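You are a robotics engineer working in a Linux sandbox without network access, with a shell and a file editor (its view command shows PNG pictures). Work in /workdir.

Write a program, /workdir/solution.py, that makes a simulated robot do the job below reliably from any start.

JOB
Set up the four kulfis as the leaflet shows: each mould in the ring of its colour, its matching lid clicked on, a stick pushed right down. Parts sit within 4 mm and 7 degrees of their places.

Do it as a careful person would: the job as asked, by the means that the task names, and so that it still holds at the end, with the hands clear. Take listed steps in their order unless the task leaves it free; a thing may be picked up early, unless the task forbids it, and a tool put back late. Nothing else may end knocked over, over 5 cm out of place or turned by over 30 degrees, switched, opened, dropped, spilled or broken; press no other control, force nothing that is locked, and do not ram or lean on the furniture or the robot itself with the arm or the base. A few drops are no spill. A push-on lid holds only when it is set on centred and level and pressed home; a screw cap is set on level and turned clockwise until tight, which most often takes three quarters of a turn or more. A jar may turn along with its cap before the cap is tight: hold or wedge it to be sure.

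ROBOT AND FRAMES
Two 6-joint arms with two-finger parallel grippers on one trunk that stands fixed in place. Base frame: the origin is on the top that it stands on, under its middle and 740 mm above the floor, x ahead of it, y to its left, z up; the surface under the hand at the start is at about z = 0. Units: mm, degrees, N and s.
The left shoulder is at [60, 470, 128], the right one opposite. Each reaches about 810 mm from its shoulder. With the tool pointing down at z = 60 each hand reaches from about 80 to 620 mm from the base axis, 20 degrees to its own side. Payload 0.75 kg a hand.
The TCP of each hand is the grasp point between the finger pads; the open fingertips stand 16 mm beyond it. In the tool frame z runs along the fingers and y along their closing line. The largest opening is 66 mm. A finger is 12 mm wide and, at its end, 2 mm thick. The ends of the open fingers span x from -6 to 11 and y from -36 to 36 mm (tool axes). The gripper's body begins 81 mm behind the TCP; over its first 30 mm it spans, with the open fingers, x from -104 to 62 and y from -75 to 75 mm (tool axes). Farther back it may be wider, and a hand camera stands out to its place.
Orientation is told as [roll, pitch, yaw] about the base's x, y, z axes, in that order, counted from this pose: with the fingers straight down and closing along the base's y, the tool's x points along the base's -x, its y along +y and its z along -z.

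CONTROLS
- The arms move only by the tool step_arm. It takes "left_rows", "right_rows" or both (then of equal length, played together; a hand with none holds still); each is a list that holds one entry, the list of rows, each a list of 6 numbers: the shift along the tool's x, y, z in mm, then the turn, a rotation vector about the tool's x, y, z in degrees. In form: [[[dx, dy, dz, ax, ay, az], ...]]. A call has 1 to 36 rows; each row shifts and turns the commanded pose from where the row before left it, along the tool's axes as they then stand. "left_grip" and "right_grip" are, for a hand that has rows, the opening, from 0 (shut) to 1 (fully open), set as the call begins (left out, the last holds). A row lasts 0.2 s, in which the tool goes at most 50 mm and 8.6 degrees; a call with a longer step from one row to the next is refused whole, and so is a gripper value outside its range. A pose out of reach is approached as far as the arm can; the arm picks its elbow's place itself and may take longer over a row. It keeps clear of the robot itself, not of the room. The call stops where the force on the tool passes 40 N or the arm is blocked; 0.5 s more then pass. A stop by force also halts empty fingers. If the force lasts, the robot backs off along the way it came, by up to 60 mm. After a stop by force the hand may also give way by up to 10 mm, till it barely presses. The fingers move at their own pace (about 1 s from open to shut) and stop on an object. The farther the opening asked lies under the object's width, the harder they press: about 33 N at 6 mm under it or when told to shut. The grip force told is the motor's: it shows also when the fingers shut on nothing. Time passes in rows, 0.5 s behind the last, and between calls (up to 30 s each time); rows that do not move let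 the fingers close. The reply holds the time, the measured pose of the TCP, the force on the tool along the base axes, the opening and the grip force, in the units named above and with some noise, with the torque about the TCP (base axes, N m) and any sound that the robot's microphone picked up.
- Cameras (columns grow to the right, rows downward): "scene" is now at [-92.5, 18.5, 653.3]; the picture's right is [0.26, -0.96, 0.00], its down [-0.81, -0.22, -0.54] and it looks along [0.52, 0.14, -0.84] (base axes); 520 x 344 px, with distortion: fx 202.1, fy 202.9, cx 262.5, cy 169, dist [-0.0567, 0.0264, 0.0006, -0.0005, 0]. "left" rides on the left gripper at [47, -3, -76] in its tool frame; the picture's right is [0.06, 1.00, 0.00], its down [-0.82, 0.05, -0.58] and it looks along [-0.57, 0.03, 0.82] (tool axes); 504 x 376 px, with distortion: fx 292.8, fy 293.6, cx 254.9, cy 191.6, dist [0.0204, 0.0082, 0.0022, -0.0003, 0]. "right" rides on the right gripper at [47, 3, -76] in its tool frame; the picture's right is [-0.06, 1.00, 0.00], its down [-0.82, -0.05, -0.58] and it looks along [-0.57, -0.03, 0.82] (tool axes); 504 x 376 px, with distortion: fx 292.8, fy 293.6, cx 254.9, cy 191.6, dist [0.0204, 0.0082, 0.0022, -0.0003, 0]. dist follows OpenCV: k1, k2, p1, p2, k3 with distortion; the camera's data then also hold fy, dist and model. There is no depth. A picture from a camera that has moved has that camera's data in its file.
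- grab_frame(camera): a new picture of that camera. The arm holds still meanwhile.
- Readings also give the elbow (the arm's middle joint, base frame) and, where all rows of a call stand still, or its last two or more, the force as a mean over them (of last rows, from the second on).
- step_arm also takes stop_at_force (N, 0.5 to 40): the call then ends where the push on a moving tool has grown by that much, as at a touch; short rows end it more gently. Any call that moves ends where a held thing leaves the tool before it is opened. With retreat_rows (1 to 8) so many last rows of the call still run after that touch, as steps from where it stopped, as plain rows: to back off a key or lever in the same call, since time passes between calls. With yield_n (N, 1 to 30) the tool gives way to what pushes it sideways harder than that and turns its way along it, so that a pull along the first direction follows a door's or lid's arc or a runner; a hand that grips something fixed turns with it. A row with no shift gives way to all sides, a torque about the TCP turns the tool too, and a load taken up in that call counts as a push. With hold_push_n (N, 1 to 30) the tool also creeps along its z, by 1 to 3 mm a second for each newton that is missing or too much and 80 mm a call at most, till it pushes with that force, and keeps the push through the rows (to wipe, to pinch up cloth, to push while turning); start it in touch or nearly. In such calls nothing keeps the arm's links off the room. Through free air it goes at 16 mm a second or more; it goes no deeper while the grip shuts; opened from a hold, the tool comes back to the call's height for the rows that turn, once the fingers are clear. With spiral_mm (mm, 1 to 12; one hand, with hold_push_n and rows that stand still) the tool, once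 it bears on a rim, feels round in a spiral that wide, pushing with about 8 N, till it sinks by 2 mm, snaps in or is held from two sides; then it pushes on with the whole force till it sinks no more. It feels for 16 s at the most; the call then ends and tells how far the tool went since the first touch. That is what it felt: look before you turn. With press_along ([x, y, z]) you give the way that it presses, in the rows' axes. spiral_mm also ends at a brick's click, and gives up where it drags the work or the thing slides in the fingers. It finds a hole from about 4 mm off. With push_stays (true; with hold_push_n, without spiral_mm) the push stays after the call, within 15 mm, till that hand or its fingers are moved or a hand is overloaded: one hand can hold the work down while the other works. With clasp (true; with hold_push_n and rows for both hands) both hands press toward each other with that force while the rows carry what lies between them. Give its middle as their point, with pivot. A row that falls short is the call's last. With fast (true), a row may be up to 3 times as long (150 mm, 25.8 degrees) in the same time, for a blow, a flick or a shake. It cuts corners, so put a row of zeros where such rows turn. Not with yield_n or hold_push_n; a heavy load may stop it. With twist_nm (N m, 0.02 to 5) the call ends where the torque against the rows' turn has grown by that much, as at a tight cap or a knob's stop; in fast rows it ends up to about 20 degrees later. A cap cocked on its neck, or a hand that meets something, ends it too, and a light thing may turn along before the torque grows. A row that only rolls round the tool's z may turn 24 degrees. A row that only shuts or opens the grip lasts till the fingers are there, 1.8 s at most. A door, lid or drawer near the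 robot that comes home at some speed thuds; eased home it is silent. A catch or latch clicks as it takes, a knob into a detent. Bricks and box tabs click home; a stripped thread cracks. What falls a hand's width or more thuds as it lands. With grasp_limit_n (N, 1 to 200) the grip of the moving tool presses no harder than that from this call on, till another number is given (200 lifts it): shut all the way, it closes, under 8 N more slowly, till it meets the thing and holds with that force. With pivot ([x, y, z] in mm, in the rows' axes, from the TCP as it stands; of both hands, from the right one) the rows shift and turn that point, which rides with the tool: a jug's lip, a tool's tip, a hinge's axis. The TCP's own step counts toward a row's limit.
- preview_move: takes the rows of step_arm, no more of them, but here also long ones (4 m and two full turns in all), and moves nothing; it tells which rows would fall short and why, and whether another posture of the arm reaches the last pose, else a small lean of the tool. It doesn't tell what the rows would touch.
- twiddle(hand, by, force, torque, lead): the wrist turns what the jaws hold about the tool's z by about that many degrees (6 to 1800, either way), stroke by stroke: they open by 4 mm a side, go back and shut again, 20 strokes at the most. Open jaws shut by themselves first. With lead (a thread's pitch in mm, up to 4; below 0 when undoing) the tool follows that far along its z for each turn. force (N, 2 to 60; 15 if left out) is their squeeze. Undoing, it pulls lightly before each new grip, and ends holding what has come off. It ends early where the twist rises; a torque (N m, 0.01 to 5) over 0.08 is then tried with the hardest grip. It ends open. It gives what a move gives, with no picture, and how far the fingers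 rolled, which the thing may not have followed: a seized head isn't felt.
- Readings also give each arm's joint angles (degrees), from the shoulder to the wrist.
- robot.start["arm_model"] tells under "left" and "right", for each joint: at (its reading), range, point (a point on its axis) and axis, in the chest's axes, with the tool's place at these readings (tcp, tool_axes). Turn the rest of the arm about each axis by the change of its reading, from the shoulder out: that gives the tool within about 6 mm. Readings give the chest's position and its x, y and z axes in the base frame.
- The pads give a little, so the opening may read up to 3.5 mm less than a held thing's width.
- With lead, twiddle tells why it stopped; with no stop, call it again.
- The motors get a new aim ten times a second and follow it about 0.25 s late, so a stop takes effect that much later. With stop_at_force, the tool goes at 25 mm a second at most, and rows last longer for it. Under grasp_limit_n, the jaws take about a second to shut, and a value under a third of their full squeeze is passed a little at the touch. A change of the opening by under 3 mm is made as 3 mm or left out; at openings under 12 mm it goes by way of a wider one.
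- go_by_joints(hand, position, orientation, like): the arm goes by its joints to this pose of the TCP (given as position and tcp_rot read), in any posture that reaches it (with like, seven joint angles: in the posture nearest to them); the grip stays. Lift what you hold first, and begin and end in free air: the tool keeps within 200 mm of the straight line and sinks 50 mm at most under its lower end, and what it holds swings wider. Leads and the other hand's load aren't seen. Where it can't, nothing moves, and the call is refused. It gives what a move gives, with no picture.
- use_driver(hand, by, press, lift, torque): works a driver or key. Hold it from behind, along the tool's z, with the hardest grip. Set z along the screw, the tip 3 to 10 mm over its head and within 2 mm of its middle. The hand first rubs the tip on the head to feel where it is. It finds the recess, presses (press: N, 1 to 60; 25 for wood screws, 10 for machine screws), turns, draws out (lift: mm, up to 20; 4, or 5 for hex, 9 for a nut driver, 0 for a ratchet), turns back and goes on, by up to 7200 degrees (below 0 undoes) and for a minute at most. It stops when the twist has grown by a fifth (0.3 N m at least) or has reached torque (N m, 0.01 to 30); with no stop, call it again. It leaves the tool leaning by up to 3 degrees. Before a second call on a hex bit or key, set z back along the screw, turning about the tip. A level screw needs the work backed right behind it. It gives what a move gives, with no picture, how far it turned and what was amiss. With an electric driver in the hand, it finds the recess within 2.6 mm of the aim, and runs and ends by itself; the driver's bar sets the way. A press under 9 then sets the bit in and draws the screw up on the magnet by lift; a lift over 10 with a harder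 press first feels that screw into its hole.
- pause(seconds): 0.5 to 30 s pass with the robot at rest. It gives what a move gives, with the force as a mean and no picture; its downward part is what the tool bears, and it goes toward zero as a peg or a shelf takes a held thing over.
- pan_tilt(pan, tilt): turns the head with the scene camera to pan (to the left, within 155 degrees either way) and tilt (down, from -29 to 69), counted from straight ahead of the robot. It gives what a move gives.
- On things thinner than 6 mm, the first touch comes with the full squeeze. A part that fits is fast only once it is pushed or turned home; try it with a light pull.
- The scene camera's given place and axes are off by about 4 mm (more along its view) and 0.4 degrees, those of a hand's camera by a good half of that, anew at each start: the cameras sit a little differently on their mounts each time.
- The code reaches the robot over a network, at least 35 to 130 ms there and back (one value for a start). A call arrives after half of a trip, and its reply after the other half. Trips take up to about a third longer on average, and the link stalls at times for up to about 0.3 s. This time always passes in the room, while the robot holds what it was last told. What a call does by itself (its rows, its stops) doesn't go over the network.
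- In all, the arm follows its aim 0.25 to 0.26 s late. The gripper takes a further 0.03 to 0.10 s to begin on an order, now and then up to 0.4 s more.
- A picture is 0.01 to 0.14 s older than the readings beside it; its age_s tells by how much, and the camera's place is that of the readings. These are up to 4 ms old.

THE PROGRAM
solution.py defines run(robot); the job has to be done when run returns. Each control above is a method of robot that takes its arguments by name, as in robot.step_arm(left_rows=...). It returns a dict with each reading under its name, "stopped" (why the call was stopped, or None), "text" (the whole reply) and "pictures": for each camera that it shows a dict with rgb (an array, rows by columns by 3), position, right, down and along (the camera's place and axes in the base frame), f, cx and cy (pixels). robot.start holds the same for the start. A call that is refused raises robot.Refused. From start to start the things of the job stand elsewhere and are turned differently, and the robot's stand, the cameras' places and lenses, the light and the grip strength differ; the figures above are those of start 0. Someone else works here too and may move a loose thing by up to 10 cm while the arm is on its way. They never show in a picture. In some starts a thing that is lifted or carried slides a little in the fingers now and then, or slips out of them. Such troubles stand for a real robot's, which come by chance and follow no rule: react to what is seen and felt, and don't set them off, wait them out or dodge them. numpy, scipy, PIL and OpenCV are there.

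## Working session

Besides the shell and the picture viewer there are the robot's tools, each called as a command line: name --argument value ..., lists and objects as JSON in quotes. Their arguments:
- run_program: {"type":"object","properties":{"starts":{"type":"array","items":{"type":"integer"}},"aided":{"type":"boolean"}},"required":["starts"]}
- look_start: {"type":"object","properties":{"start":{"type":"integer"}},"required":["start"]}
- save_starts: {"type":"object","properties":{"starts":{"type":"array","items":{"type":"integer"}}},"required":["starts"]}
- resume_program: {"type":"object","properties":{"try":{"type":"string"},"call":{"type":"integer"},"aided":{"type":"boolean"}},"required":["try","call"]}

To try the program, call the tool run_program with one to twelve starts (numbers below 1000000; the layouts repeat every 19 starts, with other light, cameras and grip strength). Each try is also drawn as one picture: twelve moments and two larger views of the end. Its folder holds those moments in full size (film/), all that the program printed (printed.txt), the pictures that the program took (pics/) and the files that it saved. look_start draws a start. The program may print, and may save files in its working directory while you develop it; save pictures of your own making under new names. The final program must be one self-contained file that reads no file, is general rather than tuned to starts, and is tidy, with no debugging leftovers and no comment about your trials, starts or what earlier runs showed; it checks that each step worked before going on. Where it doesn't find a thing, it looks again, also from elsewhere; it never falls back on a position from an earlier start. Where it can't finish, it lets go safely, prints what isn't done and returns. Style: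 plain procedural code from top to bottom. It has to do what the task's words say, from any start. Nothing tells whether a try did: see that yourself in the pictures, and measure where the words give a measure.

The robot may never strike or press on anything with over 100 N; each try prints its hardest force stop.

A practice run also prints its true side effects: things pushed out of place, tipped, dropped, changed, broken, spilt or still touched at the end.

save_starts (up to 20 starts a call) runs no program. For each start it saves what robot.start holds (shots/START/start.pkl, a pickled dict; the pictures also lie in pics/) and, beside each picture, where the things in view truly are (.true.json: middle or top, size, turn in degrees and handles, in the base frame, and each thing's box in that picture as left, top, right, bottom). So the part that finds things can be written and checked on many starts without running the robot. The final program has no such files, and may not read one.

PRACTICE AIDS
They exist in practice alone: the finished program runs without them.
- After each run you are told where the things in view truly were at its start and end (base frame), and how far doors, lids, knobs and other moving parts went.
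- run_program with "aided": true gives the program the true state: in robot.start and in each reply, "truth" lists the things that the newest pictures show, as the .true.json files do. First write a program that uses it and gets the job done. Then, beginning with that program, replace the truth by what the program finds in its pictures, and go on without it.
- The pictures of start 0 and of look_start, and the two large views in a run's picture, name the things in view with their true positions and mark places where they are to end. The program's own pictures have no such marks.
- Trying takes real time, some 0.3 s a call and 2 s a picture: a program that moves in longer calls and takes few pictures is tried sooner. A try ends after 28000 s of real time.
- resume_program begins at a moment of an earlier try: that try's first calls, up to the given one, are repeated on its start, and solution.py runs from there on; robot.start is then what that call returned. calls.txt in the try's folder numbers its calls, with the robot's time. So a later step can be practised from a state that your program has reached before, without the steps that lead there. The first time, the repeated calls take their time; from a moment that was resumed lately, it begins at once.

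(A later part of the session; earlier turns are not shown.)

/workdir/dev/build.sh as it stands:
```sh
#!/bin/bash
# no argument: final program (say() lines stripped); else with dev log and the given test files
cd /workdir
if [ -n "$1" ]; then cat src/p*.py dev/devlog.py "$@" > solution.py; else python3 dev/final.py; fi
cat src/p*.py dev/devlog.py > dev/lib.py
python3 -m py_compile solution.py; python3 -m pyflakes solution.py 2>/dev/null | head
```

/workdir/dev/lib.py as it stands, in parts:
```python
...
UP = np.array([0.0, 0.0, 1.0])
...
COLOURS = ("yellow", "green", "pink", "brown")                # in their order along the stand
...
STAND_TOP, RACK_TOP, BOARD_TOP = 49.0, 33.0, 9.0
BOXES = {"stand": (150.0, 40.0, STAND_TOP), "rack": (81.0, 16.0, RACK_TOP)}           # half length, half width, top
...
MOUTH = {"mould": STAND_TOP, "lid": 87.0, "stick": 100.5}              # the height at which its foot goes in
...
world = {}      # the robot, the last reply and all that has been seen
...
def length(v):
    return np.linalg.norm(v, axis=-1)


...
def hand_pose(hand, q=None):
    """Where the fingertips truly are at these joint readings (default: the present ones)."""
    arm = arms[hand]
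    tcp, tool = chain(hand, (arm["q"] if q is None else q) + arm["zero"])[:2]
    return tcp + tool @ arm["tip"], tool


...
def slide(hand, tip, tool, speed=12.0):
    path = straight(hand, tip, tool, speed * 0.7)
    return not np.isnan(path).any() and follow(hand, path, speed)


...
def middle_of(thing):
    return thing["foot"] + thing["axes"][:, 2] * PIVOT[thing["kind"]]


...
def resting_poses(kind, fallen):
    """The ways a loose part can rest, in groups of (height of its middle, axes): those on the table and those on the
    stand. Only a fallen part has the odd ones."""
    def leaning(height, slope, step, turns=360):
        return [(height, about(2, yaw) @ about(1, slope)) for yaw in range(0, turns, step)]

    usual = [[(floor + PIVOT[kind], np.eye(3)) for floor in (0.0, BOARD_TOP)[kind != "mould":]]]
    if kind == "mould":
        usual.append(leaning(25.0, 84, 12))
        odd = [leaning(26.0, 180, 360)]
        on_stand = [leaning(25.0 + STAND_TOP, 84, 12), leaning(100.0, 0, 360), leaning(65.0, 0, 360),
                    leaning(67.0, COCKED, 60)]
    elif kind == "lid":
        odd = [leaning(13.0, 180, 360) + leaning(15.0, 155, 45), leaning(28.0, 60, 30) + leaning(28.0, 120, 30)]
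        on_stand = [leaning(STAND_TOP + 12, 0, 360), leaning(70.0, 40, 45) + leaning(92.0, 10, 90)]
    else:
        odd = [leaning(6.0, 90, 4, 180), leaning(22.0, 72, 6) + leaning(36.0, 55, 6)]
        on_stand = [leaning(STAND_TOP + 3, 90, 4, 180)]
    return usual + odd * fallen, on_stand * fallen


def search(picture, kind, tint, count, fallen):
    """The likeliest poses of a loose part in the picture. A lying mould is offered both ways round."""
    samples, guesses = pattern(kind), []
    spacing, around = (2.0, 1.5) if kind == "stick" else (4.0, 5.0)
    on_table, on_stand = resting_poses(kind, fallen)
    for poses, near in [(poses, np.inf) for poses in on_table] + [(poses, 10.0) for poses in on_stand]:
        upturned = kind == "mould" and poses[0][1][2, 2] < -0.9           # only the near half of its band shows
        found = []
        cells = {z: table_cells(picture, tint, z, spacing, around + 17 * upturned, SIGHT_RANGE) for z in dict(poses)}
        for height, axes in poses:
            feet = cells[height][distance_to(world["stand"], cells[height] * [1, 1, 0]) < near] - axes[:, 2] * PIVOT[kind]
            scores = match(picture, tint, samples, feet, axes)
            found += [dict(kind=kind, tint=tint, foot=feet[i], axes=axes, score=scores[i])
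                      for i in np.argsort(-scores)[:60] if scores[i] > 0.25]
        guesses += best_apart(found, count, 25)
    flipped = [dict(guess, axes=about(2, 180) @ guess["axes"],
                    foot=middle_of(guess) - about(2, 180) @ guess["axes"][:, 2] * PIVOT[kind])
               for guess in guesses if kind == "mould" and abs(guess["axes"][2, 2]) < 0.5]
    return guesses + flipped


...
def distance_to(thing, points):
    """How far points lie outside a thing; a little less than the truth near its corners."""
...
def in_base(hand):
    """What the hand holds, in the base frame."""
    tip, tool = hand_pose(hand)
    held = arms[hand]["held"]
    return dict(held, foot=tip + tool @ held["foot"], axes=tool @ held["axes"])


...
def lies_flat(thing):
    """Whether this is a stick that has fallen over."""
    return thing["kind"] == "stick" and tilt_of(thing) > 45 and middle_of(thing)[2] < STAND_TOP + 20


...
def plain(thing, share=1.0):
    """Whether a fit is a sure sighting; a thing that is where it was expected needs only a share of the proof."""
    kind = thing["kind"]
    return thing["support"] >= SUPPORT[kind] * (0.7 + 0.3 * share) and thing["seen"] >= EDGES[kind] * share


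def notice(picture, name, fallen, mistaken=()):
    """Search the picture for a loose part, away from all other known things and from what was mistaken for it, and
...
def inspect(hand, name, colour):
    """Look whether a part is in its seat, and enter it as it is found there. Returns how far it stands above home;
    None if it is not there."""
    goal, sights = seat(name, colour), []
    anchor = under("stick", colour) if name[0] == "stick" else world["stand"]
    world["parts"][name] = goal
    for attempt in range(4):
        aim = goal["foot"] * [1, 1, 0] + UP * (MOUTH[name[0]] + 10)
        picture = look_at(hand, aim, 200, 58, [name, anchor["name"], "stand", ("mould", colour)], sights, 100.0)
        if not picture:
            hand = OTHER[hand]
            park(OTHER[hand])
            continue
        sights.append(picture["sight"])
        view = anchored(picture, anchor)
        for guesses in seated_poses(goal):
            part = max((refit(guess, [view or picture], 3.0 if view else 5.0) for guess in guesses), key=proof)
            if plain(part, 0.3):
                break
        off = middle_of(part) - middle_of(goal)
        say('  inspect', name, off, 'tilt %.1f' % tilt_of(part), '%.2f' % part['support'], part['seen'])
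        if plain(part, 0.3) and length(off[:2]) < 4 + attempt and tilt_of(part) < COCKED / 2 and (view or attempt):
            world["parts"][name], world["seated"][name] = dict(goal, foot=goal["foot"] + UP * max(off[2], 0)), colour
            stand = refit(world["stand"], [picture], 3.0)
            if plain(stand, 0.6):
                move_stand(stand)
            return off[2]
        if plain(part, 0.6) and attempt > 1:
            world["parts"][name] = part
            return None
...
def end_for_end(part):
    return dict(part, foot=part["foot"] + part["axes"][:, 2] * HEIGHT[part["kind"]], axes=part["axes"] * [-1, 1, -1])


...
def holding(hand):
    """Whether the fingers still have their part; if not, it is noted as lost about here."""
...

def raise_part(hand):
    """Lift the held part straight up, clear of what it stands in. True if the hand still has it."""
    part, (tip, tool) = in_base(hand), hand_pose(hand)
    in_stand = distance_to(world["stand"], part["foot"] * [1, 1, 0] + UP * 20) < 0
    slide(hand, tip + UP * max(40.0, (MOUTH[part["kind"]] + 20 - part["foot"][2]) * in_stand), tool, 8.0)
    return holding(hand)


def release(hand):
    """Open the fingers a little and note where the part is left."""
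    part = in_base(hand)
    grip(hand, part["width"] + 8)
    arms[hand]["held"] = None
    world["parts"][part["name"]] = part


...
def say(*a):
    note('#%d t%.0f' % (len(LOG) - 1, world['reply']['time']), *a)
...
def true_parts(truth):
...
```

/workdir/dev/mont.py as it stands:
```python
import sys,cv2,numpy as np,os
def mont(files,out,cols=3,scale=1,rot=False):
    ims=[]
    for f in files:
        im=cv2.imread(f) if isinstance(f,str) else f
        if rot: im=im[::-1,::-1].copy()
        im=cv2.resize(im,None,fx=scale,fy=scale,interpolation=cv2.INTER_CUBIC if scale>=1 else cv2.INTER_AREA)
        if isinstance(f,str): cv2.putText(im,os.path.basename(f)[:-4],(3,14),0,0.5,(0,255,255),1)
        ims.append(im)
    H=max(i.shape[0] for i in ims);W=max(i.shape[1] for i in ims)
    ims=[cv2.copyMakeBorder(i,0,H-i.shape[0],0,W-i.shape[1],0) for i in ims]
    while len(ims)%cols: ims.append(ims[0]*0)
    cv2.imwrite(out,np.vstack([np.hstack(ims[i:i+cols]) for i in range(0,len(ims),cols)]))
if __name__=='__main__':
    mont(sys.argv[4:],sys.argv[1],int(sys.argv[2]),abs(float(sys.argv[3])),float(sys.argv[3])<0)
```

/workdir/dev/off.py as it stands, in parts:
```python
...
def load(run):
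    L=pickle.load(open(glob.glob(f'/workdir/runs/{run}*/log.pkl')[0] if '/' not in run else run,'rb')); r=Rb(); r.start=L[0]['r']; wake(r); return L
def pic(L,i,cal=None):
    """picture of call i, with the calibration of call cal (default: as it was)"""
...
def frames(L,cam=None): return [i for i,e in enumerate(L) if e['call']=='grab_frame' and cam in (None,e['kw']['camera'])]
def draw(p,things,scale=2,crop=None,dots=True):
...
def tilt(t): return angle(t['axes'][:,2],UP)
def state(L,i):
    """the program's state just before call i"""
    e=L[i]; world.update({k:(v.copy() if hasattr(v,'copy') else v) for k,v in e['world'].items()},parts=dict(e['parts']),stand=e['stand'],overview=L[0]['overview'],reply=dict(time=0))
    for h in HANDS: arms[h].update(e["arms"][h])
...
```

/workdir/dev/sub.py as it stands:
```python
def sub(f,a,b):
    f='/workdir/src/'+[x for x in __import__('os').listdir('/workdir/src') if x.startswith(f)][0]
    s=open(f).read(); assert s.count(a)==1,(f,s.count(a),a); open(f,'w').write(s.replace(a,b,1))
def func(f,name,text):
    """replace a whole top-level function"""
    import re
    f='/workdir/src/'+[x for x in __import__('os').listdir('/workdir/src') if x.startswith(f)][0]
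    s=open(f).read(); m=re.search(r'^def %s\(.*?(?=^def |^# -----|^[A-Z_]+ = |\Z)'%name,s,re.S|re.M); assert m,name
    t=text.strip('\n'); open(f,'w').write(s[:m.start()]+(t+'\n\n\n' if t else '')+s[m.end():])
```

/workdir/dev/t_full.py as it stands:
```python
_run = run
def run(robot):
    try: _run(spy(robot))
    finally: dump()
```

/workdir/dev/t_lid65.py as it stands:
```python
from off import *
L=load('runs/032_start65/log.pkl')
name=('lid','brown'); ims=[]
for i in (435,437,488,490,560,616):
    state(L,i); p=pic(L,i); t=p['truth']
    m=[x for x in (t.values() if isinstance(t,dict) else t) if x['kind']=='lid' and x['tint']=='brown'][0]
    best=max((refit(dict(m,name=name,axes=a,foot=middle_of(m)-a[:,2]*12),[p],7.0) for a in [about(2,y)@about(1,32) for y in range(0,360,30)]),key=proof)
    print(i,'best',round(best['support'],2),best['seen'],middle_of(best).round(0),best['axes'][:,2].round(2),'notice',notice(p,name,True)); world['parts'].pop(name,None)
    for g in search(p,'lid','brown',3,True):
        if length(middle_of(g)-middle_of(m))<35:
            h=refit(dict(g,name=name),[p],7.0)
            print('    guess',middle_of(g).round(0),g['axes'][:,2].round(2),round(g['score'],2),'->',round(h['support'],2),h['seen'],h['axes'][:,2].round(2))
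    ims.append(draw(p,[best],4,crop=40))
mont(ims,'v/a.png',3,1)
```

```bash
cd /workdir && cat src/p4_plan.py src/p7_grasp.py
```

```text
# ---------------------------------------------------------------- room to move

def block(near, far, spacing):
    """Points on a tapered box, given by its two ends as (z, least x, most x, least y, most y)."""
    near, far = np.array(near, float), np.array(far, float)
    points = []
    for z, x0, x1, y0, y1 in np.linspace(near, far, int(abs(far[0] - near[0]) / spacing) + 2):
        x, y = np.meshgrid(np.linspace(x0, x1, int((x1 - x0) / spacing) + 2),
                           np.linspace(y0, y1, int((y1 - y0) / spacing) + 2))
        keep = np.isin(x, (x0, x1)) | np.isin(y, (y0, y1)) | (z in (near[0], far[0]))
        points.append(np.c_[x[keep], y[keep], np.full(keep.sum(), z)])
    return np.vstack(points)


FINGER = [block((0, -6, 6, 0, 2), (-60, -16, 17, 0, 26), 8.0), block((-60, -18, 20, 1, 28), (-97, -24, 28, 2, 42), 14.0)]
BODY = np.vstack([block((-85, 30, 60, -22, 22), (-125, 30, 60, -22, 22), 15.0),
                  block((-105, -108, -35, -26, 26), (-170, -112, -35, -26, 26), 20.0),
                  block((-97, -32, 30, -78, 78), (-135, -32, 30, -78, 78), 18.0),
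                  block((-135, -42, 42, -42, 42), (-250, -42, 42, -42, 42), 28.0)])


def finger_pieces(gap):
    return [(piece + [0, gap / 2, 0]) * [1, side, 1] for piece in FINGER for side in (-1, 1)]


def part_points(kind):
    return np.vstack([spokes(12) * np.interp(z, (z0, z1), (r0, r1)) + UP * z for z0, z1, r0, r1 in SOLIDS[kind]
                      for z in np.linspace(z0, z1, int((z1 - z0) / 12) + 2)])


def body_of(thing):
    return thing["foot"] + part_points(thing["kind"]) @ thing["axes"].T


def hand_points(gap, held=None):
    """The hand, and what it holds, as points in the hand's frame."""
    pieces = finger_pieces(gap) + [BODY]
    if held:
        pieces.append(body_of(held))
    return np.vstack(pieces)


def arm_points(hand, q, points):
    """The given hand points, the forearm's underside and flanks and the back of the elbow in the base frame, for any
    array of joint poses."""
    tcp, tool, joints, axes = chain(hand, q + arms[hand]["zero"])
    placed = tcp[..., None, :] + (points + arms[hand]["tip"]) @ np.swapaxes(tool, -1, -2)
    elbow, hinge = joints[..., 2:3, :], axes[..., 2:3, :]
    forearm = elbow + (joints[..., 3:4, :] - elbow) * np.linspace(0, 1, 7)[:, None]
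    links = np.concatenate([forearm, elbow - 100 * np.cross(hinge, unit(elbow - shoulder(hand)))], -2)
    return np.concatenate([placed, forearm - UP * 45, links + hinge * 40, links - hinge * 40], -2)


def arm_cloud(hand):
    """The arm as points, where it is and where it is about to go; without the fingertips while they offer a part."""
    arm = arms[hand]
    points = hand_points(arm["gap"], arm["held"])
    if arm["offering"]:
        points = points[points[:, 2] < -55]
    return arm_points(hand, np.array([arm["q"], *arm["planned"]]), points).reshape(-1, 3)


def distance_to(thing, points):
    """How far points lie outside a thing; a little less than the truth near its corners."""
    p = (points - thing["foot"]) @ thing["axes"]
    z = p[..., 2]
    if thing["kind"] in BOXES:
        return (np.abs(p) - BOXES[thing["kind"]]).max(-1)
    radius = np.hypot(p[..., 0], p[..., 1])
    return np.min([np.maximum(radius - np.interp(z, (z0, z1), (r0, r1)), np.maximum(z0 - z, z - z1))
                   for z0, z1, r0, r1 in SOLIDS[thing["kind"]]], 0)


def obstacles(without=()):
    fixed = [dict(kind="pole", foot=np.array([20.0, 0.0, 0.0]), axes=np.eye(3))]
    fixed += [dict(kind="base", foot=shoulder(hand) * [1, 1, 0], axes=np.eye(3)) for hand in HANDS]
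    known = [part for name, part in world["parts"].items() if name not in without]
    return fixed + known + [world[name] for name in BOXES if world[name] and name not in without]


def clearance(hand, q, points, without=(), floor=BOARD_TOP, whole_arm=True):
    """For each joint pose, the least room (up to 60 mm) between the arm and the table, the walls, the leaflet, the
    known things and the other arm. Without whole_arm only the given points count, and they may brush the leaflet."""
    cloud = arm_points(hand, q, points).astype(np.float32)[..., :None if whole_arm else len(points), :]
    x, y, z = np.moveaxis(cloud, -1, 0)
    leaflet = leaflet_room(cloud) + 12 * (not whole_arm)
    room = np.min([z - floor, leaflet, WALL_AHEAD - x, y - WALL_RIGHT, WALL_LEFT - y], 0)
    low, high = cloud.reshape(-1, 3).min(0) - 60, cloud.reshape(-1, 3).max(0) + 60
    for thing in obstacles(without):
        near = np.ones(room.shape, bool) if thing["kind"] in ("pole", "base") else z < 190
        if (np.abs(thing["foot"] - (low + high) / 2) < (high - low) / 2 + 160)[:2].all():
            room[near] = np.minimum(room[near], distance_to(thing, cloud[near]))
    theirs = arm_cloud(OTHER[hand])
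    near = ((cloud > theirs.min(0) - 85) & (cloud < theirs.max(0) + 85)).all(-1)
    if near.any():
        room[near] = np.minimum(room[near], cKDTree(theirs).query(cloud[near], distance_upper_bound=85)[0] - 25)
    return np.minimum(room.min(-1), 60.0)


def strain(q):
    """A cost for awkward joint poses: near a limit, near full stretch or much twisted."""
    return (np.maximum(14 - joint_margin(q), 0) / 7) ** 2 + (q[..., 3] / 70) ** 2 + (q[..., 5] / 130) ** 2


def lifted(hand, q, points, height):
    """The joint pose raised till the hand and its load are this high: straight up as far as that goes well, and then
    swung about the shoulder."""
    tip, tool = hand_pose(hand, q)
    upward = joints_for(hand, tip + UP * np.arange(0, 300, 12.0)[:, None], tool)
    easy = (joint_margin(upward) > min(joint_margin(q), 12) - 0.5) & (np.abs(upward - q).max(1) < 45)
    poses = np.vstack([q, upward[np.logical_and.accumulate(easy)]])
    swung = poses[-1] - np.outer(np.arange(0, 50, 1.5), [0, 1, 0, 0, 0, 0])
    poses = np.vstack([poses, swung[swung[:, 1] > JOINT_LOW[1]]])
    high = arm_points(hand, poses, points)[..., 2].min(-1) >= height
    return poses[high.argmax() if high.any() else -1]


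def free_path(hand, start, goal, room=18.0):
    """Joint poses from start to goal through free air: up, across over all that could stand there, and down."""
    arm = arms[hand]
    points = hand_points(arm["gap"], arm["held"])
    needed = min(room, clearance(hand, np.array([start, goal]), points).min() - 3)
    short = length(arm_points(hand, start, points) - arm_points(hand, goal, points))[:200].max() < 70
    for height in (0,) * int(short) + (105,) * bool(world["rack"]) + (140, 180, 230, 290) + (0,) * (room < 10):
        over = [lifted(hand, q, points, height) for q in (start, goal)]
        legs = [np.linspace(a, b, int(np.abs(b - a).max() / 2) + 2) for a, b in zip([start, *over], [*over, goal])]
        lowest = arm_points(hand, legs[1], points)[..., 2].min()
        if clearance(hand, np.vstack(legs), points).min() >= needed and lowest > min(height - 12, 100):
            return [q for q, before in zip([*over, goal], [start, *over]) if np.abs(q - before).max() > 0.01] or [goal]
    return None


def travel(hand, goal, rest=1):
    """Go to a joint pose through free air, directly or by way of the parking pose. True if the hand got there."""
    if np.isnan(goal).any() or clearance(hand, goal[None], BODY)[0] < -10:
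        return False
    start, parking = arms[hand]["q"], parking_pose(hand)
    path = free_path(hand, start, goal)
    if not path:
        onward = free_path(hand, parking, goal)
        out = onward and (free_path(hand, start, parking) or free_path(hand, start, parking, 7.0))
        path = out and out + onward
    return bool(path) and follow(hand, path, 36.0 if arms[hand]["held"] else 46.0, rest)


def parking_pose(hand):
    return joints_for(hand, np.array([280.0, -450.0 * MIRROR[hand], 320.0]), TOOL_DOWN)


def park(hand):
    return np.abs(parking_pose(hand) - arms[hand]["q"]).max() < 4 or travel(hand, parking_pose(hand), rest=0)


def view_poses(hand, target, distances, slants, row=110.0, rolls=(0,), turns=range(-180, 180, 20)):
    """Reachable joint poses from which the hand's camera sees the target in this picture row, slanted from straight
    down by one of slants; and the direction of sight from each."""
    arm = arms[hand]
    grid = [g.ravel() for g in np.meshgrid(distances, slants, rolls, turns)]
    heading = np.degrees(np.arctan2(*(target - shoulder(hand))[1::-1]))
    ray = arm["mount"][1] @ unit([0.0, (row - arm["lens"]["cy"]) / arm["lens"]["fy"], 1.0])
    ahead = np.degrees(np.arctan2(-ray[0], ray[2]))
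    tool = (about(2, heading + grid[3]) @ about(1, -grid[1]) @ about(2, grid[2]) @ about(1, ahead) @ TOOL_DOWN)
    sight = tool @ ray
    tcp = target - sight * grid[0][:, None] - tool @ arm["mount"][0]
    q = solve_joints(hand, tcp, tool) - arm["zero"]
    reachable = joint_margin(q) > 2
    return q[reachable], sight[reachable]
# ---------------------------------------------------------------- planning grasps

def hold_of(part, tilt, by_waist=False):
    """A part in the frame of a hand whose fingers come down on it, tilted from its axis by so much."""
    lowest, depth, width = GRASP[part["kind"]][:3]
    axes = (about(1, -tilt) @ TOOL_DOWN).T
    corner, lead = 6 * abs(np.sin(np.radians(tilt))), depth * np.cos(np.radians(tilt))
    height = lowest + corner + lead
    if by_waist:
        height, width = WAIST[part["kind"]]
    elif part["kind"] == "lid" and abs(tilt) > 90:
        height, width = SKIRT_TOP - corner + lead, SKIRT_WIDTH
    return dict(name=part["name"], kind=part["kind"], tint=part["tint"], width=width, axes=axes,
                foot=-UP * depth - axes[:, 2] * height)


def end_for_end(part):
    return dict(part, foot=part["foot"] + part["axes"][:, 2] * HEIGHT[part["kind"]], axes=part["axes"] * [-1, 1, -1])


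def hand_at(hold, thing, azimuth):
    """The hand's pose when the part that it holds is where the thing is."""
    tool = thing["axes"] @ about(2, azimuth) @ hold["axes"].T
    return thing["foot"] - tool @ hold["foot"], tool


def slope_by_rack(thing, tip, tool):
    """The slope for the closing line: a fallen stick that hugs the rack is taken leaning, so that one finger slides
    down the rack's side and behind it. Zero for all else."""
    if not (lies_flat(thing) and world["rack"]):
        return 0.0
    room = [distance_to(world["rack"], tip + side * 6 * tool[..., 1]) for side in (-1, 1)]
    return 0.38 * np.sign(room[0] - room[1]) * (np.minimum(*room) < 5) * (np.abs(room[0] - room[1]) > 7)


def finger_room(hand, q, gap, thing):
    """The room for the fingertips at these joint poses round a thing, and the parts that they are meant to be near.
    They may touch the table beside a fallen stick, and shoulder a lying mould aside."""
    parts, tips = world["parts"], np.vstack(finger_pieces(gap)[:2])
    own = [name for name, part in parts.items() if name == thing["name"] or length((part["foot"] - thing["foot"])[:2]) < 8]
    touched = own + ["rack"] * bool(slope_by_rack(thing, *hand_pose(hand, q[0])))
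    rolling = [name for name, part in parts.items() if name[0] == "mould" and 60 < tilt_of(part) < 120]
    floor = min(body_of(thing)[:, 2].min(), BOARD_TOP) - (14 if thing["kind"] == "stick" else 3)
    room = clearance(hand, q, tips, touched, floor, whole_arm=False).min()
    if rolling and room < 12:
        room = min(8 + room / 3, clearance(hand, q, tips, touched + rolling, floor, whole_arm=False).min())
    return room, own


def failed_near(hand, tip, tool):
    """A cost for hand poses like those in which this hand has had no luck."""
    return sum(5 * np.exp(-(length(tip - place) / 35) ** 2 - (length(turn_vector(tool @ axes.T)) / 35) ** 2)
               for place, axes in arms[hand]["failed"])


def best_azimuth(hand, hold, thing, taking, limit=30.0):
    """From which side the hand best takes a part that is where the thing is, or puts it there: cost and azimuth.
    The empty hand comes or goes along its fingers, the part from above."""
    azimuths, gap = np.arange(-180.0, 180.0, 7.5), hold["width"] + 9
    tip, tool = hand_at(hold, thing, azimuths)
    above = (tip[:, 2] + (tool[:, 2] @ BODY.T).min(1)) > BOARD_TOP + 6
    best = (limit, None)
    if above.any():
        shifts = 0, -tool[..., 2] * STAND_OFF, UP * (40.0 if taking else GRASP[hold["kind"]][3])
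        q = np.stack([joints_for(hand, tip + shift, tool) for shift in shifts], 1)
        smooth = np.nan_to_num(np.abs(q - q[:, :1]).max((1, 2)), nan=99.0) < 45
        stretched = (np.maximum(62 - q[:, 0, 2], 0) / 14) ** 2
        screening = 8 * np.maximum(-tool[..., 2] @ unit((shoulder(OTHER[hand]) - thing["foot"]) * [1, 1, 0]), 0) ** 2
        slope = slope_by_rack(thing, tip, tool)
        lean = np.abs(tool[:, 2, 1] - slope) * lies_flat(thing)
        costs = strain(q).max(1) + stretched + screening * (not taking) + failed_near(hand, tip, tool) + (lean / 0.1) ** 2 + 15 * np.abs(slope)
        costs = np.where(smooth & above & (lean < 0.27) & (joint_margin(q).min(1) > 2), costs, np.inf)
        for i in np.argsort(costs):
            if costs[i] >= best[0]:
                break
            tight, own = finger_room(hand, q[i, :2], gap, thing)
            wide = clearance(hand, q[i], np.vstack([BODY, *finger_pieces(gap)[2:]]), own).min() if tight > 1 else 0.0
            cost = costs[i] + (max(12 - tight, 0) / 4) ** 2 + (max(24 - wide, 0) / 8) ** 2
            if wide > 5 and cost < best[0]:
                best = (cost, azimuths[i])
    return best if best[1] is not None else (np.inf, None)


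def tilt_costs(hand, part, thing, taking, wanted=0.0, by_waist=False):
    """What it costs to take or put the part at the thing's place, for each tilt whose wanted cost is finite."""
    return np.array([best_azimuth(hand, hold_of(part, tilt, by_waist), thing, taking)[0] if np.isfinite(cost) else np.inf
                     for tilt, cost in zip(TILTS, np.broadcast_to(wanted, TILTS.shape))])


def bare_spots(part):
    """Places where the table is bare and has room around it, best first."""
    picture = world["overview"]
    x, y = np.meshgrid(np.arange(150.0, 420.0, 20.0), np.arange(-360.0, 560.0, 20.0))
    spots = np.c_[x.ravel(), y.ravel(), np.zeros(x.size)]
    patch = spots[:, None] + np.vstack([spokes(12) * r for r in (20, 40, 55)])
    light = sample(cv2.GaussianBlur(picture["rgb"], (0, 0), 0.8), project(picture, patch)).min((1, 2))
    room = np.min([distance_to(thing, spots + UP * 25) for thing in obstacles([part["name"]])], 0)
    cost = np.maximum(130 - room, 0) + length(spots - (part["foot"] + world["stand"]["foot"]) / 2) / 6
    cost[(light < 0.6 * np.percentile(light, 90)) | (room < 60)] = np.inf
    found = [dict(kind="ring", foot=spots[i], axes=np.eye(3), score=-cost[i]) for i in np.flatnonzero(cost < np.inf)]
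    return [spot["foot"] for spot in best_apart(found, 4, 110)]


def stopovers(part):
    """Poses in which the part could be left on the bare table."""
    rests = [(0.0, np.eye(3))] if part["kind"] != "stick" else []
    if part["kind"] == "lid":
        rests.append((HEIGHT["lid"], about(1, 180)))
    else:
        slope, height = (83.5, 15.5) if part["kind"] == "mould" else (90.0, 3.0)
        rests += [(height, about(2, yaw) @ about(1, slope)) for yaw in range(0, 360, 45)]
    return [dict(part, foot=spot + UP * height - axes[:, 2] * [1, 1, 0] * HEIGHT[part["kind"]] / 2, axes=axes)
            for spot in bare_spots(part) for height, axes in rests]


def meeting_poses(part, taker):
    """Poses in mid-air in which the part's top points toward the hand that is to take it over."""
    return [dict(part, foot=np.array([x, 0.0, 230.0]), axes=about(2, yaw - 90 * MIRROR[taker]) @ about(1, slope))
            for x in (250, 340) for yaw in (-30, 0, 30) for slope in (65, 90, 115)]


def plan_meeting(giver, hold, put):
    """Where the giver best offers what it holds to the other hand, to which each tilt costs put at the goal.
    Returns the cost, the giver's joint pose and the taker's tilt."""
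    arm, taker, best = arms[giver], OTHER[giver], (np.inf, None, None)
    held, arm["held"] = arm["held"], None
    for offered in meeting_poses(hold, taker):
        given = end_for_end(offered) if hold["kind"] == "stick" else offered
        cost, azimuth = best_azimuth(giver, hold, given, True)
        if cost + put.min() < best[0]:
            q = joints_for(giver, *hand_at(hold, given, azimuth))
            arm.update(planned=[q], offering=True)
            costs = cost + put + tilt_costs(taker, hold, offered, True, within(cost + put, best[0]))
            arm.update(planned=[], offering=False)
            best = min(best, (costs.min(), q, TILTS[costs.argmin()]), key=lambda option: option[0])
    arm["held"] = held
    return best


def put_costs(hand, goal):
    """What each tilt of the grasp costs at the goal."""
    wanted = np.where(np.abs(TILTS) <= 90, (TILTS / 50) ** 2, np.inf)
    return wanted + tilt_costs(hand, goal, goal, False, wanted)


def within(costs, limit):
    return np.where(costs < limit, costs, np.inf)


def plan_route(part, goal, may_relay):
    """How to take a part and where to bring it: to its goal if one grasp can do that well, else to the other hand
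    or to a bare spot from which it can be taken on. None if there is no way."""
    kind, fallen = part["kind"], tilt_of(part) > 45
    put = {hand: put_costs(hand, goal) for hand in HANDS}
    ends = [part, end_for_end(part)] if lies_flat(part) else [part]
    grasps = [dict(hand=hand, part=end, by_waist=False, costs=tilt_costs(hand, end, end, True))
              for hand in HANDS for end in ends]
    routes = []

    def consider(grasp, costs, to, stop=None):
        hold = hold_of(part, TILTS[costs.argmin()], grasp["by_waist"])
        routes.append(dict(grasp, cost=costs.min(), hold=hold, to=to, stop=stop))

    def cheapest():
        return min(routes, key=lambda route: route["cost"])

    for grasp in grasps:
        consider(grasp, grasp["costs"] + put[grasp["hand"]], "seat")
    if cheapest()["cost"] > 2 * RELAY_COST and not may_relay:
        return None
    if kind == "stick" or kind == "lid" and tilt_of(part) > 75:
        awkward = (TILTS / 60) ** 2 if kind == "stick" else np.where(np.abs(TILTS) > 120, 0.0, np.inf)
        for grasp in grasps:
            consider(grasp, grasp["costs"] + awkward + min(put[OTHER[grasp["hand"]]].min(), 20) + HAND_OVER_COST, "other hand")
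    if fallen and kind in WAIST and cheapest()["cost"] > 2 * RELAY_COST:
        grasps += [dict(hand=hand, part=part, by_waist=True, costs=tilt_costs(hand, part, part, True, by_waist=True) + 3)
                   for hand in HANDS]
    for stop in stopovers(part) if (fallen or kind != "stick") and cheapest()["cost"] > 1.5 * RELAY_COST else ():
        firsts = [within(grasp["costs"] + RELAY_COST, cheapest()["cost"]) for grasp in grasps]
        firsts = [first + tilt_costs(grasp["hand"], part, stop, False, first, grasp["by_waist"])
                  for grasp, first in zip(grasps, firsts)]
        left = min(cheapest()["cost"], 99.0) - np.min(firsts)
        onward = min((put[h] + tilt_costs(h, part, stop, True, within(put[h], left))).min() for h in HANDS)
        for grasp, first in zip(grasps, firsts):
            consider(grasp, first + min(onward, 2 * HAND_OVER_COST if kind == "stick" else np.inf), "table", stop)
    best = cheapest()
    say('route', part['name'], part['foot'], 'tilt %.0f' % tilt_of(part), '%.1f' % best['cost'], best['hand'], round(np.degrees(np.arctan2(best['hold']['axes'][0, 2], -best['hold']['axes'][2, 2]))), 'waist' * best['by_waist'], best['to'], best['stop'] and (best['stop']['foot'], round(tilt_of(best['stop']))))
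    return best if best["cost"] < np.inf else None


def plan_nudge(part):
    """How shut fingertips can best draw a part that can't be taken toward more room, bearing on its top or hooked
    behind an end: the hand, its pose there, and the way. None if no hand gets there."""
    name, body, axis = part["name"], body_of(part), part["axes"][:, 2]
    ways = spokes(12) @ about(2, np.degrees(np.arctan2(axis[1], axis[0]))).T
    yaw, lean, roll = (g.ravel() for g in np.meshgrid(np.arange(0, 360, 30), (0, 15, 30, 45), np.arange(0, 360, 30)))
    tools = about(2, yaw) @ about(1, -lean) @ about(2, roll - yaw) @ TOOL_DOWN
    options = []
    for share, way in [(0.6, way) for way in ways] + [(0.0, ways[i]) for i in (-1, 0, 1)] + [(1.0, way) for way in ways[5:8]]:
        place, moved = part["foot"] + axis * HEIGHT[part["kind"]] * share, body + way * NUDGE
        tip = np.r_[place[:2], body[length((body - place)[:, :2]) < 16, 2].max()] - way * 8
        room = min(leaflet_room(moved).min(), *(distance_to(thing, moved).min() for thing in obstacles([name])))
        stretch = max(min(length(moved.mean(0) - shoulder(hand)) for hand in HANDS) - 520, 0)
        tried = sum(np.exp(-(length(tip - old) / 25) ** 2 - (angle(way, went) / 50) ** 2) for old, went in world["nudges"])
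        for hand in HANDS if room > -8 else ():
            q = np.stack([joints_for(hand, tip + shift, tools) for shift in (UP * STAND_OFF, 0, way * NUDGE)], 1)
            costs = strain(q).max(1) + lean / 15 + (stretch - room) / 5 + 6 * tried
            options += [(costs[i], hand, q[i], tip, tools[i], way) for i in np.flatnonzero(joint_margin(q).min(1) > 2)]
    for _, hand, q, tip, tool, way in sorted(options, key=lambda option: option[0]):
        if np.abs(q - q[1]).max() < 45 and clearance(hand, q, hand_points(0.0), [name], floor=-9.0).min() > 4:
            return hand, tip, tool, way
    return None
```

```bash
cd /workdir && ./py - <<'E'
from sub import *
sub('p3','''        odd = [leaning(13.0, 180, 360) + leaning(15.0, 155, 45), leaning(28.0, 60, 30) + leaning(28.0, 120, 30)]
''','''        odd = [leaning(13.0, 180, 360) + leaning(15.0, 155, 45), leaning(28.0, 60, 30) + leaning(28.0, 120, 30),
               leaning(31.0, 30, 30), leaning(24.0, 148, 45)]
''')
sub('p6','''    world["parts"][name] = goal
    for attempt in range(4):''','''    share = 1.0 if name[0] == "mould" and name not in world["parts"] else 0.3     # an empty ring is like a mould's band
    world["parts"][name] = goal
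    for attempt in range(4):''')
sub('p6','''        if plain(part, 0.3) and length(off[:2]) < 4 + attempt''','''        if plain(part, share) and length(off[:2]) < 4 + attempt''')
func('p8','raise_part','''def raise_part(hand):
    """Lift the held part straight up, clear of what it stands in; a stick that lies with an end under the stand's top
    is drawn out first. True if the hand still has it."""
    part, stand, (tip, tool) = in_base(hand), world["stand"], hand_pose(hand)
    ends = np.array([part["foot"], end_for_end(part)["foot"]])
    covered = ends[(distance_to(stand, ends) < 4) & (ends[:, 2] < STAND_TOP - 8)]
    in_stand = distance_to(stand, part["foot"] * [1, 1, 0] + UP * 20) < 0
    if lies_flat(part) and len(covered):
        out = stand["axes"][:, 1] * np.sign((tip - stand["foot"]) @ stand["axes"][:, 1])
        tip = tip + UP * 4 + out * (BOXES["stand"][1] + 8 - ((covered - stand["foot"]) @ out).min())
        say('  draw out', tip - hand_pose(hand)[0])
        slide(hand, tip, tool, 6.0)
    slide(hand, tip + UP * max(40.0, (MOUTH[part["kind"]] + 20 - part["foot"][2]) * in_stand), tool, 8.0)
    return holding(hand)
''')
E
dev/build.sh dev/t_full.py; ./py dev/t_lid65.py | grep -v guess; cat dev/final.py; cat src/p5_calibrate.py; cat dev/t_resume2.py
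```

```text
435 best 0.56 109 [393. -82.  30.] [-0.38 -0.27  0.88] notice False
437 best 0.28 133 [396. -82.  29.] [ 0.02 -0.52  0.85] notice False
488 best 0.7 126 [392. -81.  35.] [-0.52 -0.    0.85] notice False
490 best 0.66 128 [392. -82.  34.] [-0.52 -0.02  0.85] notice False
560 best 0.21 129 [405. -87.  34.] [ 0.05 -0.58  0.82] notice False
616 best 0.68 131 [391. -82.  34.] [-0.52 -0.01  0.86] notice False
"""Build the final solution.py from src: say() lines are removed."""
import glob, re
pieces = []
for f in sorted(glob.glob('/workdir/src/p*.py')):
    lines = [l for l in open(f).read().strip('\n').split('\n') if not re.match(r'\s*(if [^:]*: )?say\(', l)]
    pieces.append('\n'.join(lines))
text = '\n\n\n'.join(pieces) + '\n'
assert 'say(' not in text
open('/workdir/solution.py', 'w').write(text)
print(len(text.split('\n')), 'lines; longest', max(map(len, text.split('\n'))))
# ---------------------------------------------------------------- calibration

def solve_calibration(views):
    """From pictures of the stand: its pose, and each arm's joint zeros and camera mount."""
    given = world["stand"]

    def apply(x):
        for hand, part in zip(HANDS, x[3:].reshape(2, 12)):
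            place, axes = arms[hand]["given mount"]
            arms[hand].update(zero=part[:6], mount=(place + part[6:9], turn(part[9:]) @ axes))
        return dict(given, foot=given["foot"] + [x[0], x[1], 0], axes=about(2, x[2]) @ given["axes"])

    def misfit(x):
        stand = apply(x)
        errors = [x[:3] / 20, x[3:] / np.tile([1, 1, 1, 3, 3, 3, 2.5, 2.5, 2.5, 0.3, 0.3, 0.3], 2)]
        for hand, q, middle, axes, scale in views:
            eye, camera = camera_pose(hand, q)
            errors.append(scale @ np.r_[eye + camera @ middle - middle_of(stand),
                                        turn_vector(camera @ axes @ stand["axes"].T)])
        return np.concatenate(errors)

    solution = least_squares(misfit, world["calibration"] * (np.arange(27) > 2), loss="soft_l1", x_scale="jac", ftol=1e-4)
    world.update(stand=apply(solution.x), calibration=solution.x)


def stand_view(picture):
    """The stand as one picture shows it, relative to the camera; None if it is not plainly there."""
    found = search_stand(picture)
    if found["score"] < 0.3:
        return None
    found = fit(found, [picture], [15, 15, 15, 4, 4, 4], (12, 9, 6, 4, 2, 2))
    if found["support"] < 0.7 or found["seen"] < 170:
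        return None
    noise = found["covariance"] + np.diag([0.4, 0.4, 0.4, 0.1, 0.1, 0.1]) ** 2
    return (picture["camera"], picture["q"], (middle_of(found) - picture["eye"]) @ picture["axes"],
            picture["axes"].T @ found["axes"], np.linalg.inv(np.linalg.cholesky(noise)))


def find_fingertips(hand, pictures):
    """Where the fingertips are in the tool's frame, from the brightest that each pixel has been."""
    arm = arms[hand]
    rgb = np.max([picture["rgb"] for picture in pictures], 0)
    picture = dict(pictures[-1], rgb=rgb, open=np.ones(rgb.shape[:2], np.float32), eye=arm["mount"][0], axes=arm["mount"][1])
    guess = dict(kind="fingers", foot=TIP_IN_TOOL + arm["mount"][0] - arm["given mount"][0], axes=np.eye(3))
    found = fit(guess, [picture], [2, 2, 2, 0.1, 0.1, 0.1], (14, 10, 6, 3, 2))
    arm["tip"] = found["foot"] if found["support"] > 0.6 else guess["foot"]


def calibrate():
    """Look at the stand from unlike postures with each hand. True if both arms got enough good views."""
    views, pictures = [], {hand: [] for hand in HANDS}
    for hand in HANDS:
        stand = world["stand"]
        q = np.vstack([view_poses(hand, middle_of(stand) + stand["axes"][:, 0] * along, (210, 280), (10, 30, 50), 120,
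                                  range(-90, 91, 30), range(-80, 81, 20))[0] for along in (-40, 40)])
        q = q[(strain(q) < 2.5)]
        q = q[clearance(hand, q, hand_points(FULL_GAP)[::3], floor=100.0) > 25]
        weighted = q * [2.0, 1.0, 1.0, 1.0, 1.0, 0.6]
        order = [np.argmin(length(weighted - weighted.mean(0)))]
        while len(order) < min(14, len(q)):
            order.append(np.min([length(weighted - weighted[i]) for i in order], 0).argmax())
        while order and len(pictures[hand]) < 7:
            nearest = min(order[:7 - len(pictures[hand])], key=lambda i: np.abs(q[i] - arms[hand]["q"]).max())
            order.remove(nearest)
            if travel(hand, q[nearest], rest=2):
                picture = take_picture(hand)
                view = stand_view(picture)
                if view:
                    views.append(view)
                    pictures[hand].append(picture)
        park(hand)
        if len(pictures[hand]) < 4:
            return False
    solve_calibration(views)
    for hand in HANDS:
        find_fingertips(hand, pictures[hand])
    return True

def run(robot):
    restore(robot, '030_start54', 108); world['reply'] = dict(time=0)
    world.update(nudges=[], seated={('mould', 'brown'): 'brown'}, done={('mould', 'brown')}, lost={}, goes={})
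    if HOOK: world['nudges'] = [(np.array([441., 177., 45.]), np.array([-0.43, 0.9, 0.]))]
    try:
        for _ in range(3):
            if deliver(('mould', 'yellow'), 'yellow', True): print('delivered'); break
    finally: dump()
HOOK = True
```

```bash
cd /workdir && ./py dev/t_lid65.py | sed -n '1,40p'; ./py - <<'E'
from off import *
L=load('runs/032_start65/log.pkl')
ims=[]
for i in (435,437,488,560):
    state(L,i); p=pic(L,i)
    q=dict(p,rgb=np.repeat(p['tint']['brown'][...,None]*255,3,-1))
    t=dict(kind='lid',tint='brown',foot=np.array([398.,-82,24]),axes=np.eye(3))
    ims+= [draw(p,[t],4,crop=40,dots=False),draw(q,[t],4,crop=40,dots=False)]
mont(ims,'v/a.png',4,1)
E
```

```text
435 best 0.56 109 [393. -82.  30.] [-0.38 -0.27  0.88] notice False
437 best 0.28 133 [396. -82.  29.] [ 0.02 -0.52  0.85] notice False
    guess [388. -84.  21.] [0. 0. 1.] 0.53 -> 0.42 127 [-0.41 -0.06  0.91]
    guess [392. -80.  15.] [-0.3   0.3  -0.91] 0.66 -> 0.27 162 [-0.08  0.25 -0.97]
    guess [384. -84.  31.] [ 0.43 -0.25  0.87] 0.72 -> 0.26 136 [ 0.44 -0.28  0.85]
    guess [388. -80.  24.] [-0.37  0.37 -0.85] 0.68 -> 0.28 162 [-0.2   0.54 -0.82]
488 best 0.7 126 [392. -81.  35.] [-0.52 -0.    0.85] notice False
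    guess [396. -76.  21.] [0. 0. 1.] 0.7 -> 0.56 96 [-0.21 -0.02  0.98]
    guess [392. -84.  15.] [-0.42  0.   -0.91] 0.74 -> 0.4 159 [-0.2  -0.06 -0.98]
    guess [392. -84.  28.] [ 0.87  0.   -0.5 ] 0.82 -> 0.33 163 [ 0.91  0.03 -0.42]
    guess [392. -84.  31.] [0.5  0.   0.87] 0.76 -> 0.47 135 [ 0.41 -0.09  0.91]
    guess [388. -84.  24.] [-0.53  0.   -0.85] 0.75 -> 0.4 162 [-0.41  0.11 -0.9 ]
490 best 0.66 128 [392. -82.  34.] [-0.52 -0.02  0.85] notice False
    guess [396. -80.  21.] [0. 0. 1.] 0.7 -> 0.57 111 [-0.23 -0.06  0.97]
    guess [392. -80.  15.] [-0.3   0.3  -0.91] 0.76 -> 0.44 138 [ 0.11  0.26 -0.96]
    guess [392. -80.  28.] [ 0.75  0.43 -0.5 ] 0.76 -> 0.33 159 [ 0.59  0.34 -0.73]
    guess [392. -84.  31.] [ 0.43 -0.25  0.87] 0.76 -> 0.39 132 [ 0.36 -0.24  0.9 ]
    guess [392. -84.  24.] [-0.37  0.37 -0.85] 0.7 -> 0.43 160 [-0.2   0.31 -0.93]
560 best 0.21 129 [405. -87.  34.] [ 0.05 -0.58  0.82] notice False
    guess [392. -80.  21.] [0. 0. 1.] 0.63 -> 0.57 131 [-0.43 -0.04  0.9 ]
    guess [392. -76.  15.] [-0.3   0.3  -0.91] 0.69 -> 0.33 162 [-0.16  0.28 -0.95]
    guess [388. -84.  28.] [ 0.75  0.43 -0.5 ] 0.74 -> 0.3 155 [ 0.64  0.38 -0.67]
    guess [388. -88.  31.] [ 0.43 -0.25  0.87] 0.76 -> 0.37 135 [ 0.37 -0.23  0.9 ]
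    guess [392. -80.  24.] [ 0.37  0.37 -0.85] 0.69 -> 0.34 139 [ 0.35  0.39 -0.85]
616 best 0.68 131 [391. -82.  34.] [-0.52 -0.01  0.86] notice False
    guess [396. -76.  21.] [0. 0. 1.] 0.7 -> 0.48 120 [-0.22 -0.12  0.97]
    guess [392. -80.  15.] [-0.3   0.3  -0.91] 0.75 -> 0.39 139 [ 0.    0.32 -0.95]
    guess [388. -84.  28.] [-0.75 -0.43  0.5 ] 0.76 -> 0.66 130 [-0.54 -0.08  0.84]
    guess [392. -80.  31.] [0.5  0.   0.87] 0.76 -> 0.34 133 [ 0.32 -0.08  0.94]
    guess [424. -60.  31.] [ 0.43 -0.25  0.87] 0.55 -> 0.22 122 [ 0.48 -0.04  0.88]
    guess [392. -80.  24.] [-0.37  0.37 -0.85] 0.75 -> 0.38 158 [-0.2   0.29 -0.94]
```

View /workdir/v/a.png

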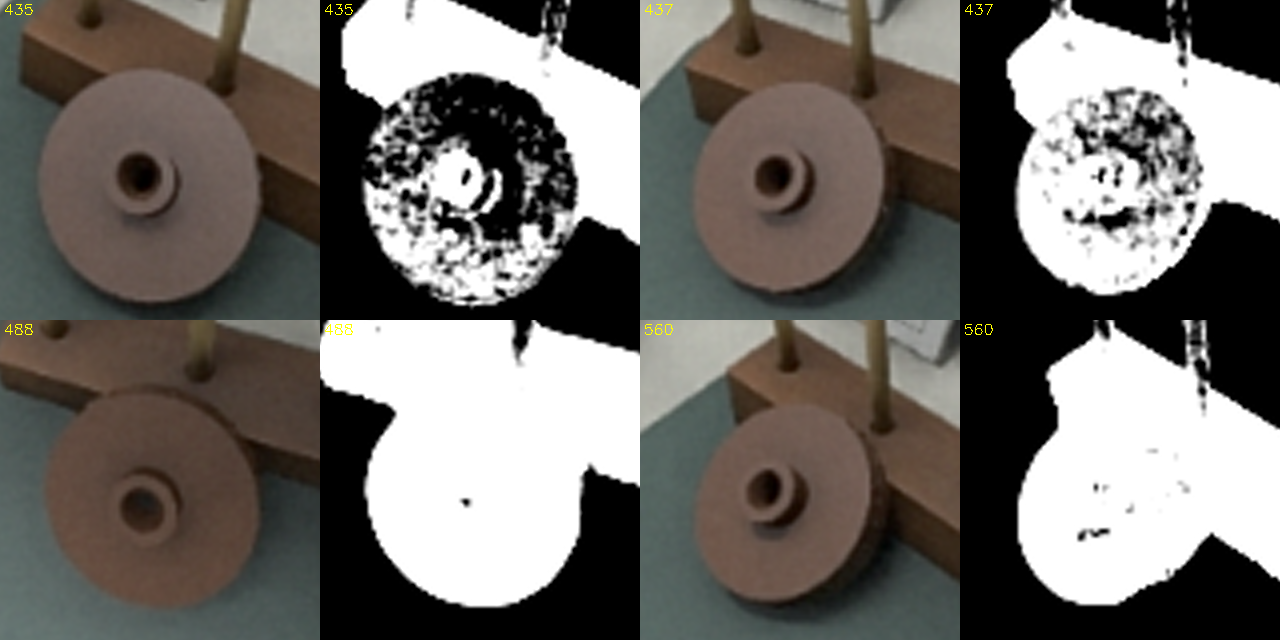

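```bash
cd /workdir && ./py - <<'E'
from sub import *
sub('p3','''               for guess in guesses if kind == "mould" and abs(guess["axes"][2, 2]) < 0.5]''','''               for guess in guesses if kind != "stick" and abs(guess["axes"][2, 2]) < 0.9]''')
sub('p3','A lying mould is offered both ways round.','A lying mould or leaning lid is offered both ways round.')
E
dev/build.sh dev/t_full.py; ./py dev/t_lid65.py | grep -v guess
cat > dev/t_lids.py <<'E'
from off import *
import sys,time
tot=hit=bad=0; t0=time.time()
for run in sorted(glob.glob('runs/032_start*/log.pkl')):
    L=load(run); n=h=b=0
    for i in frames(L)[40:]:
        e=L[i]
        if e['kw']['camera']=='scene' or not e['stand'] or not e['world'].get('rack'): continue
        for c in COLOURS:
            name=('lid',c)
            if name in e['parts'] or any(a['held'] and a['held']['name']==name for a in e['arms'].values()) or n>=22: continue
            ms=[x for x in (lambda t: t.values() if isinstance(t,dict) else t)(true_parts(e['r'].get('truth',[]))) if x['kind']=='lid' and x['tint']==c]
            state(L,i); p=pic(L,i); n+=1
            if notice(p,name,True):
                f=world['parts'][name]
                if ms and length(middle_of(f)-middle_of(ms[0]))<25: h+=1
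                else: b+=1; print('   bad',i,name,middle_of(f).round(),round(tilt(f)),round(f['support'],2),f['seen'],ms and middle_of(ms[0]).round())
    print(run[5:16],n,h,b,flush=True); tot+=n; hit+=h; bad+=b
print(tot,hit,bad,time.time()-t0)
E
./py dev/t_lids.py
```

```text
435 best 0.56 109 [393. -82.  30.] [-0.38 -0.27  0.88] notice False
437 best 0.28 133 [396. -82.  29.] [ 0.02 -0.52  0.85] notice False
488 best 0.7 126 [392. -81.  35.] [-0.52 -0.    0.85] notice True
490 best 0.66 128 [392. -82.  34.] [-0.52 -0.02  0.85] notice True
560 best 0.21 129 [405. -87.  34.] [ 0.05 -0.58  0.82] notice False
616 best 0.68 131 [391. -82.  34.] [-0.52 -0.01  0.86] notice True
   bad 345 ('lid', 'brown') [374. -76.   9.] 179 0.69 161 []
032_start61 2 1 1
032_start63 6 3 0
032_start65 22 2 0
032_start66 22 1 0
032_start67 8 5 0
032_start68 8 7 0
032_start69 1 1 0
   bad 303 ('lid', 'green') [477.  91.  34.] 7 0.76 100 [492.  74.  15.]
   bad 383 ('lid', 'pink') [315. 116.  18.] 1 0.7 137 []
032_start70 5 0 2
032_start72 4 3 0
032_start73 22 0 0
032_start74 1 1 0
032_start75 12 4 0
113 28 3 70.48904776573181
```

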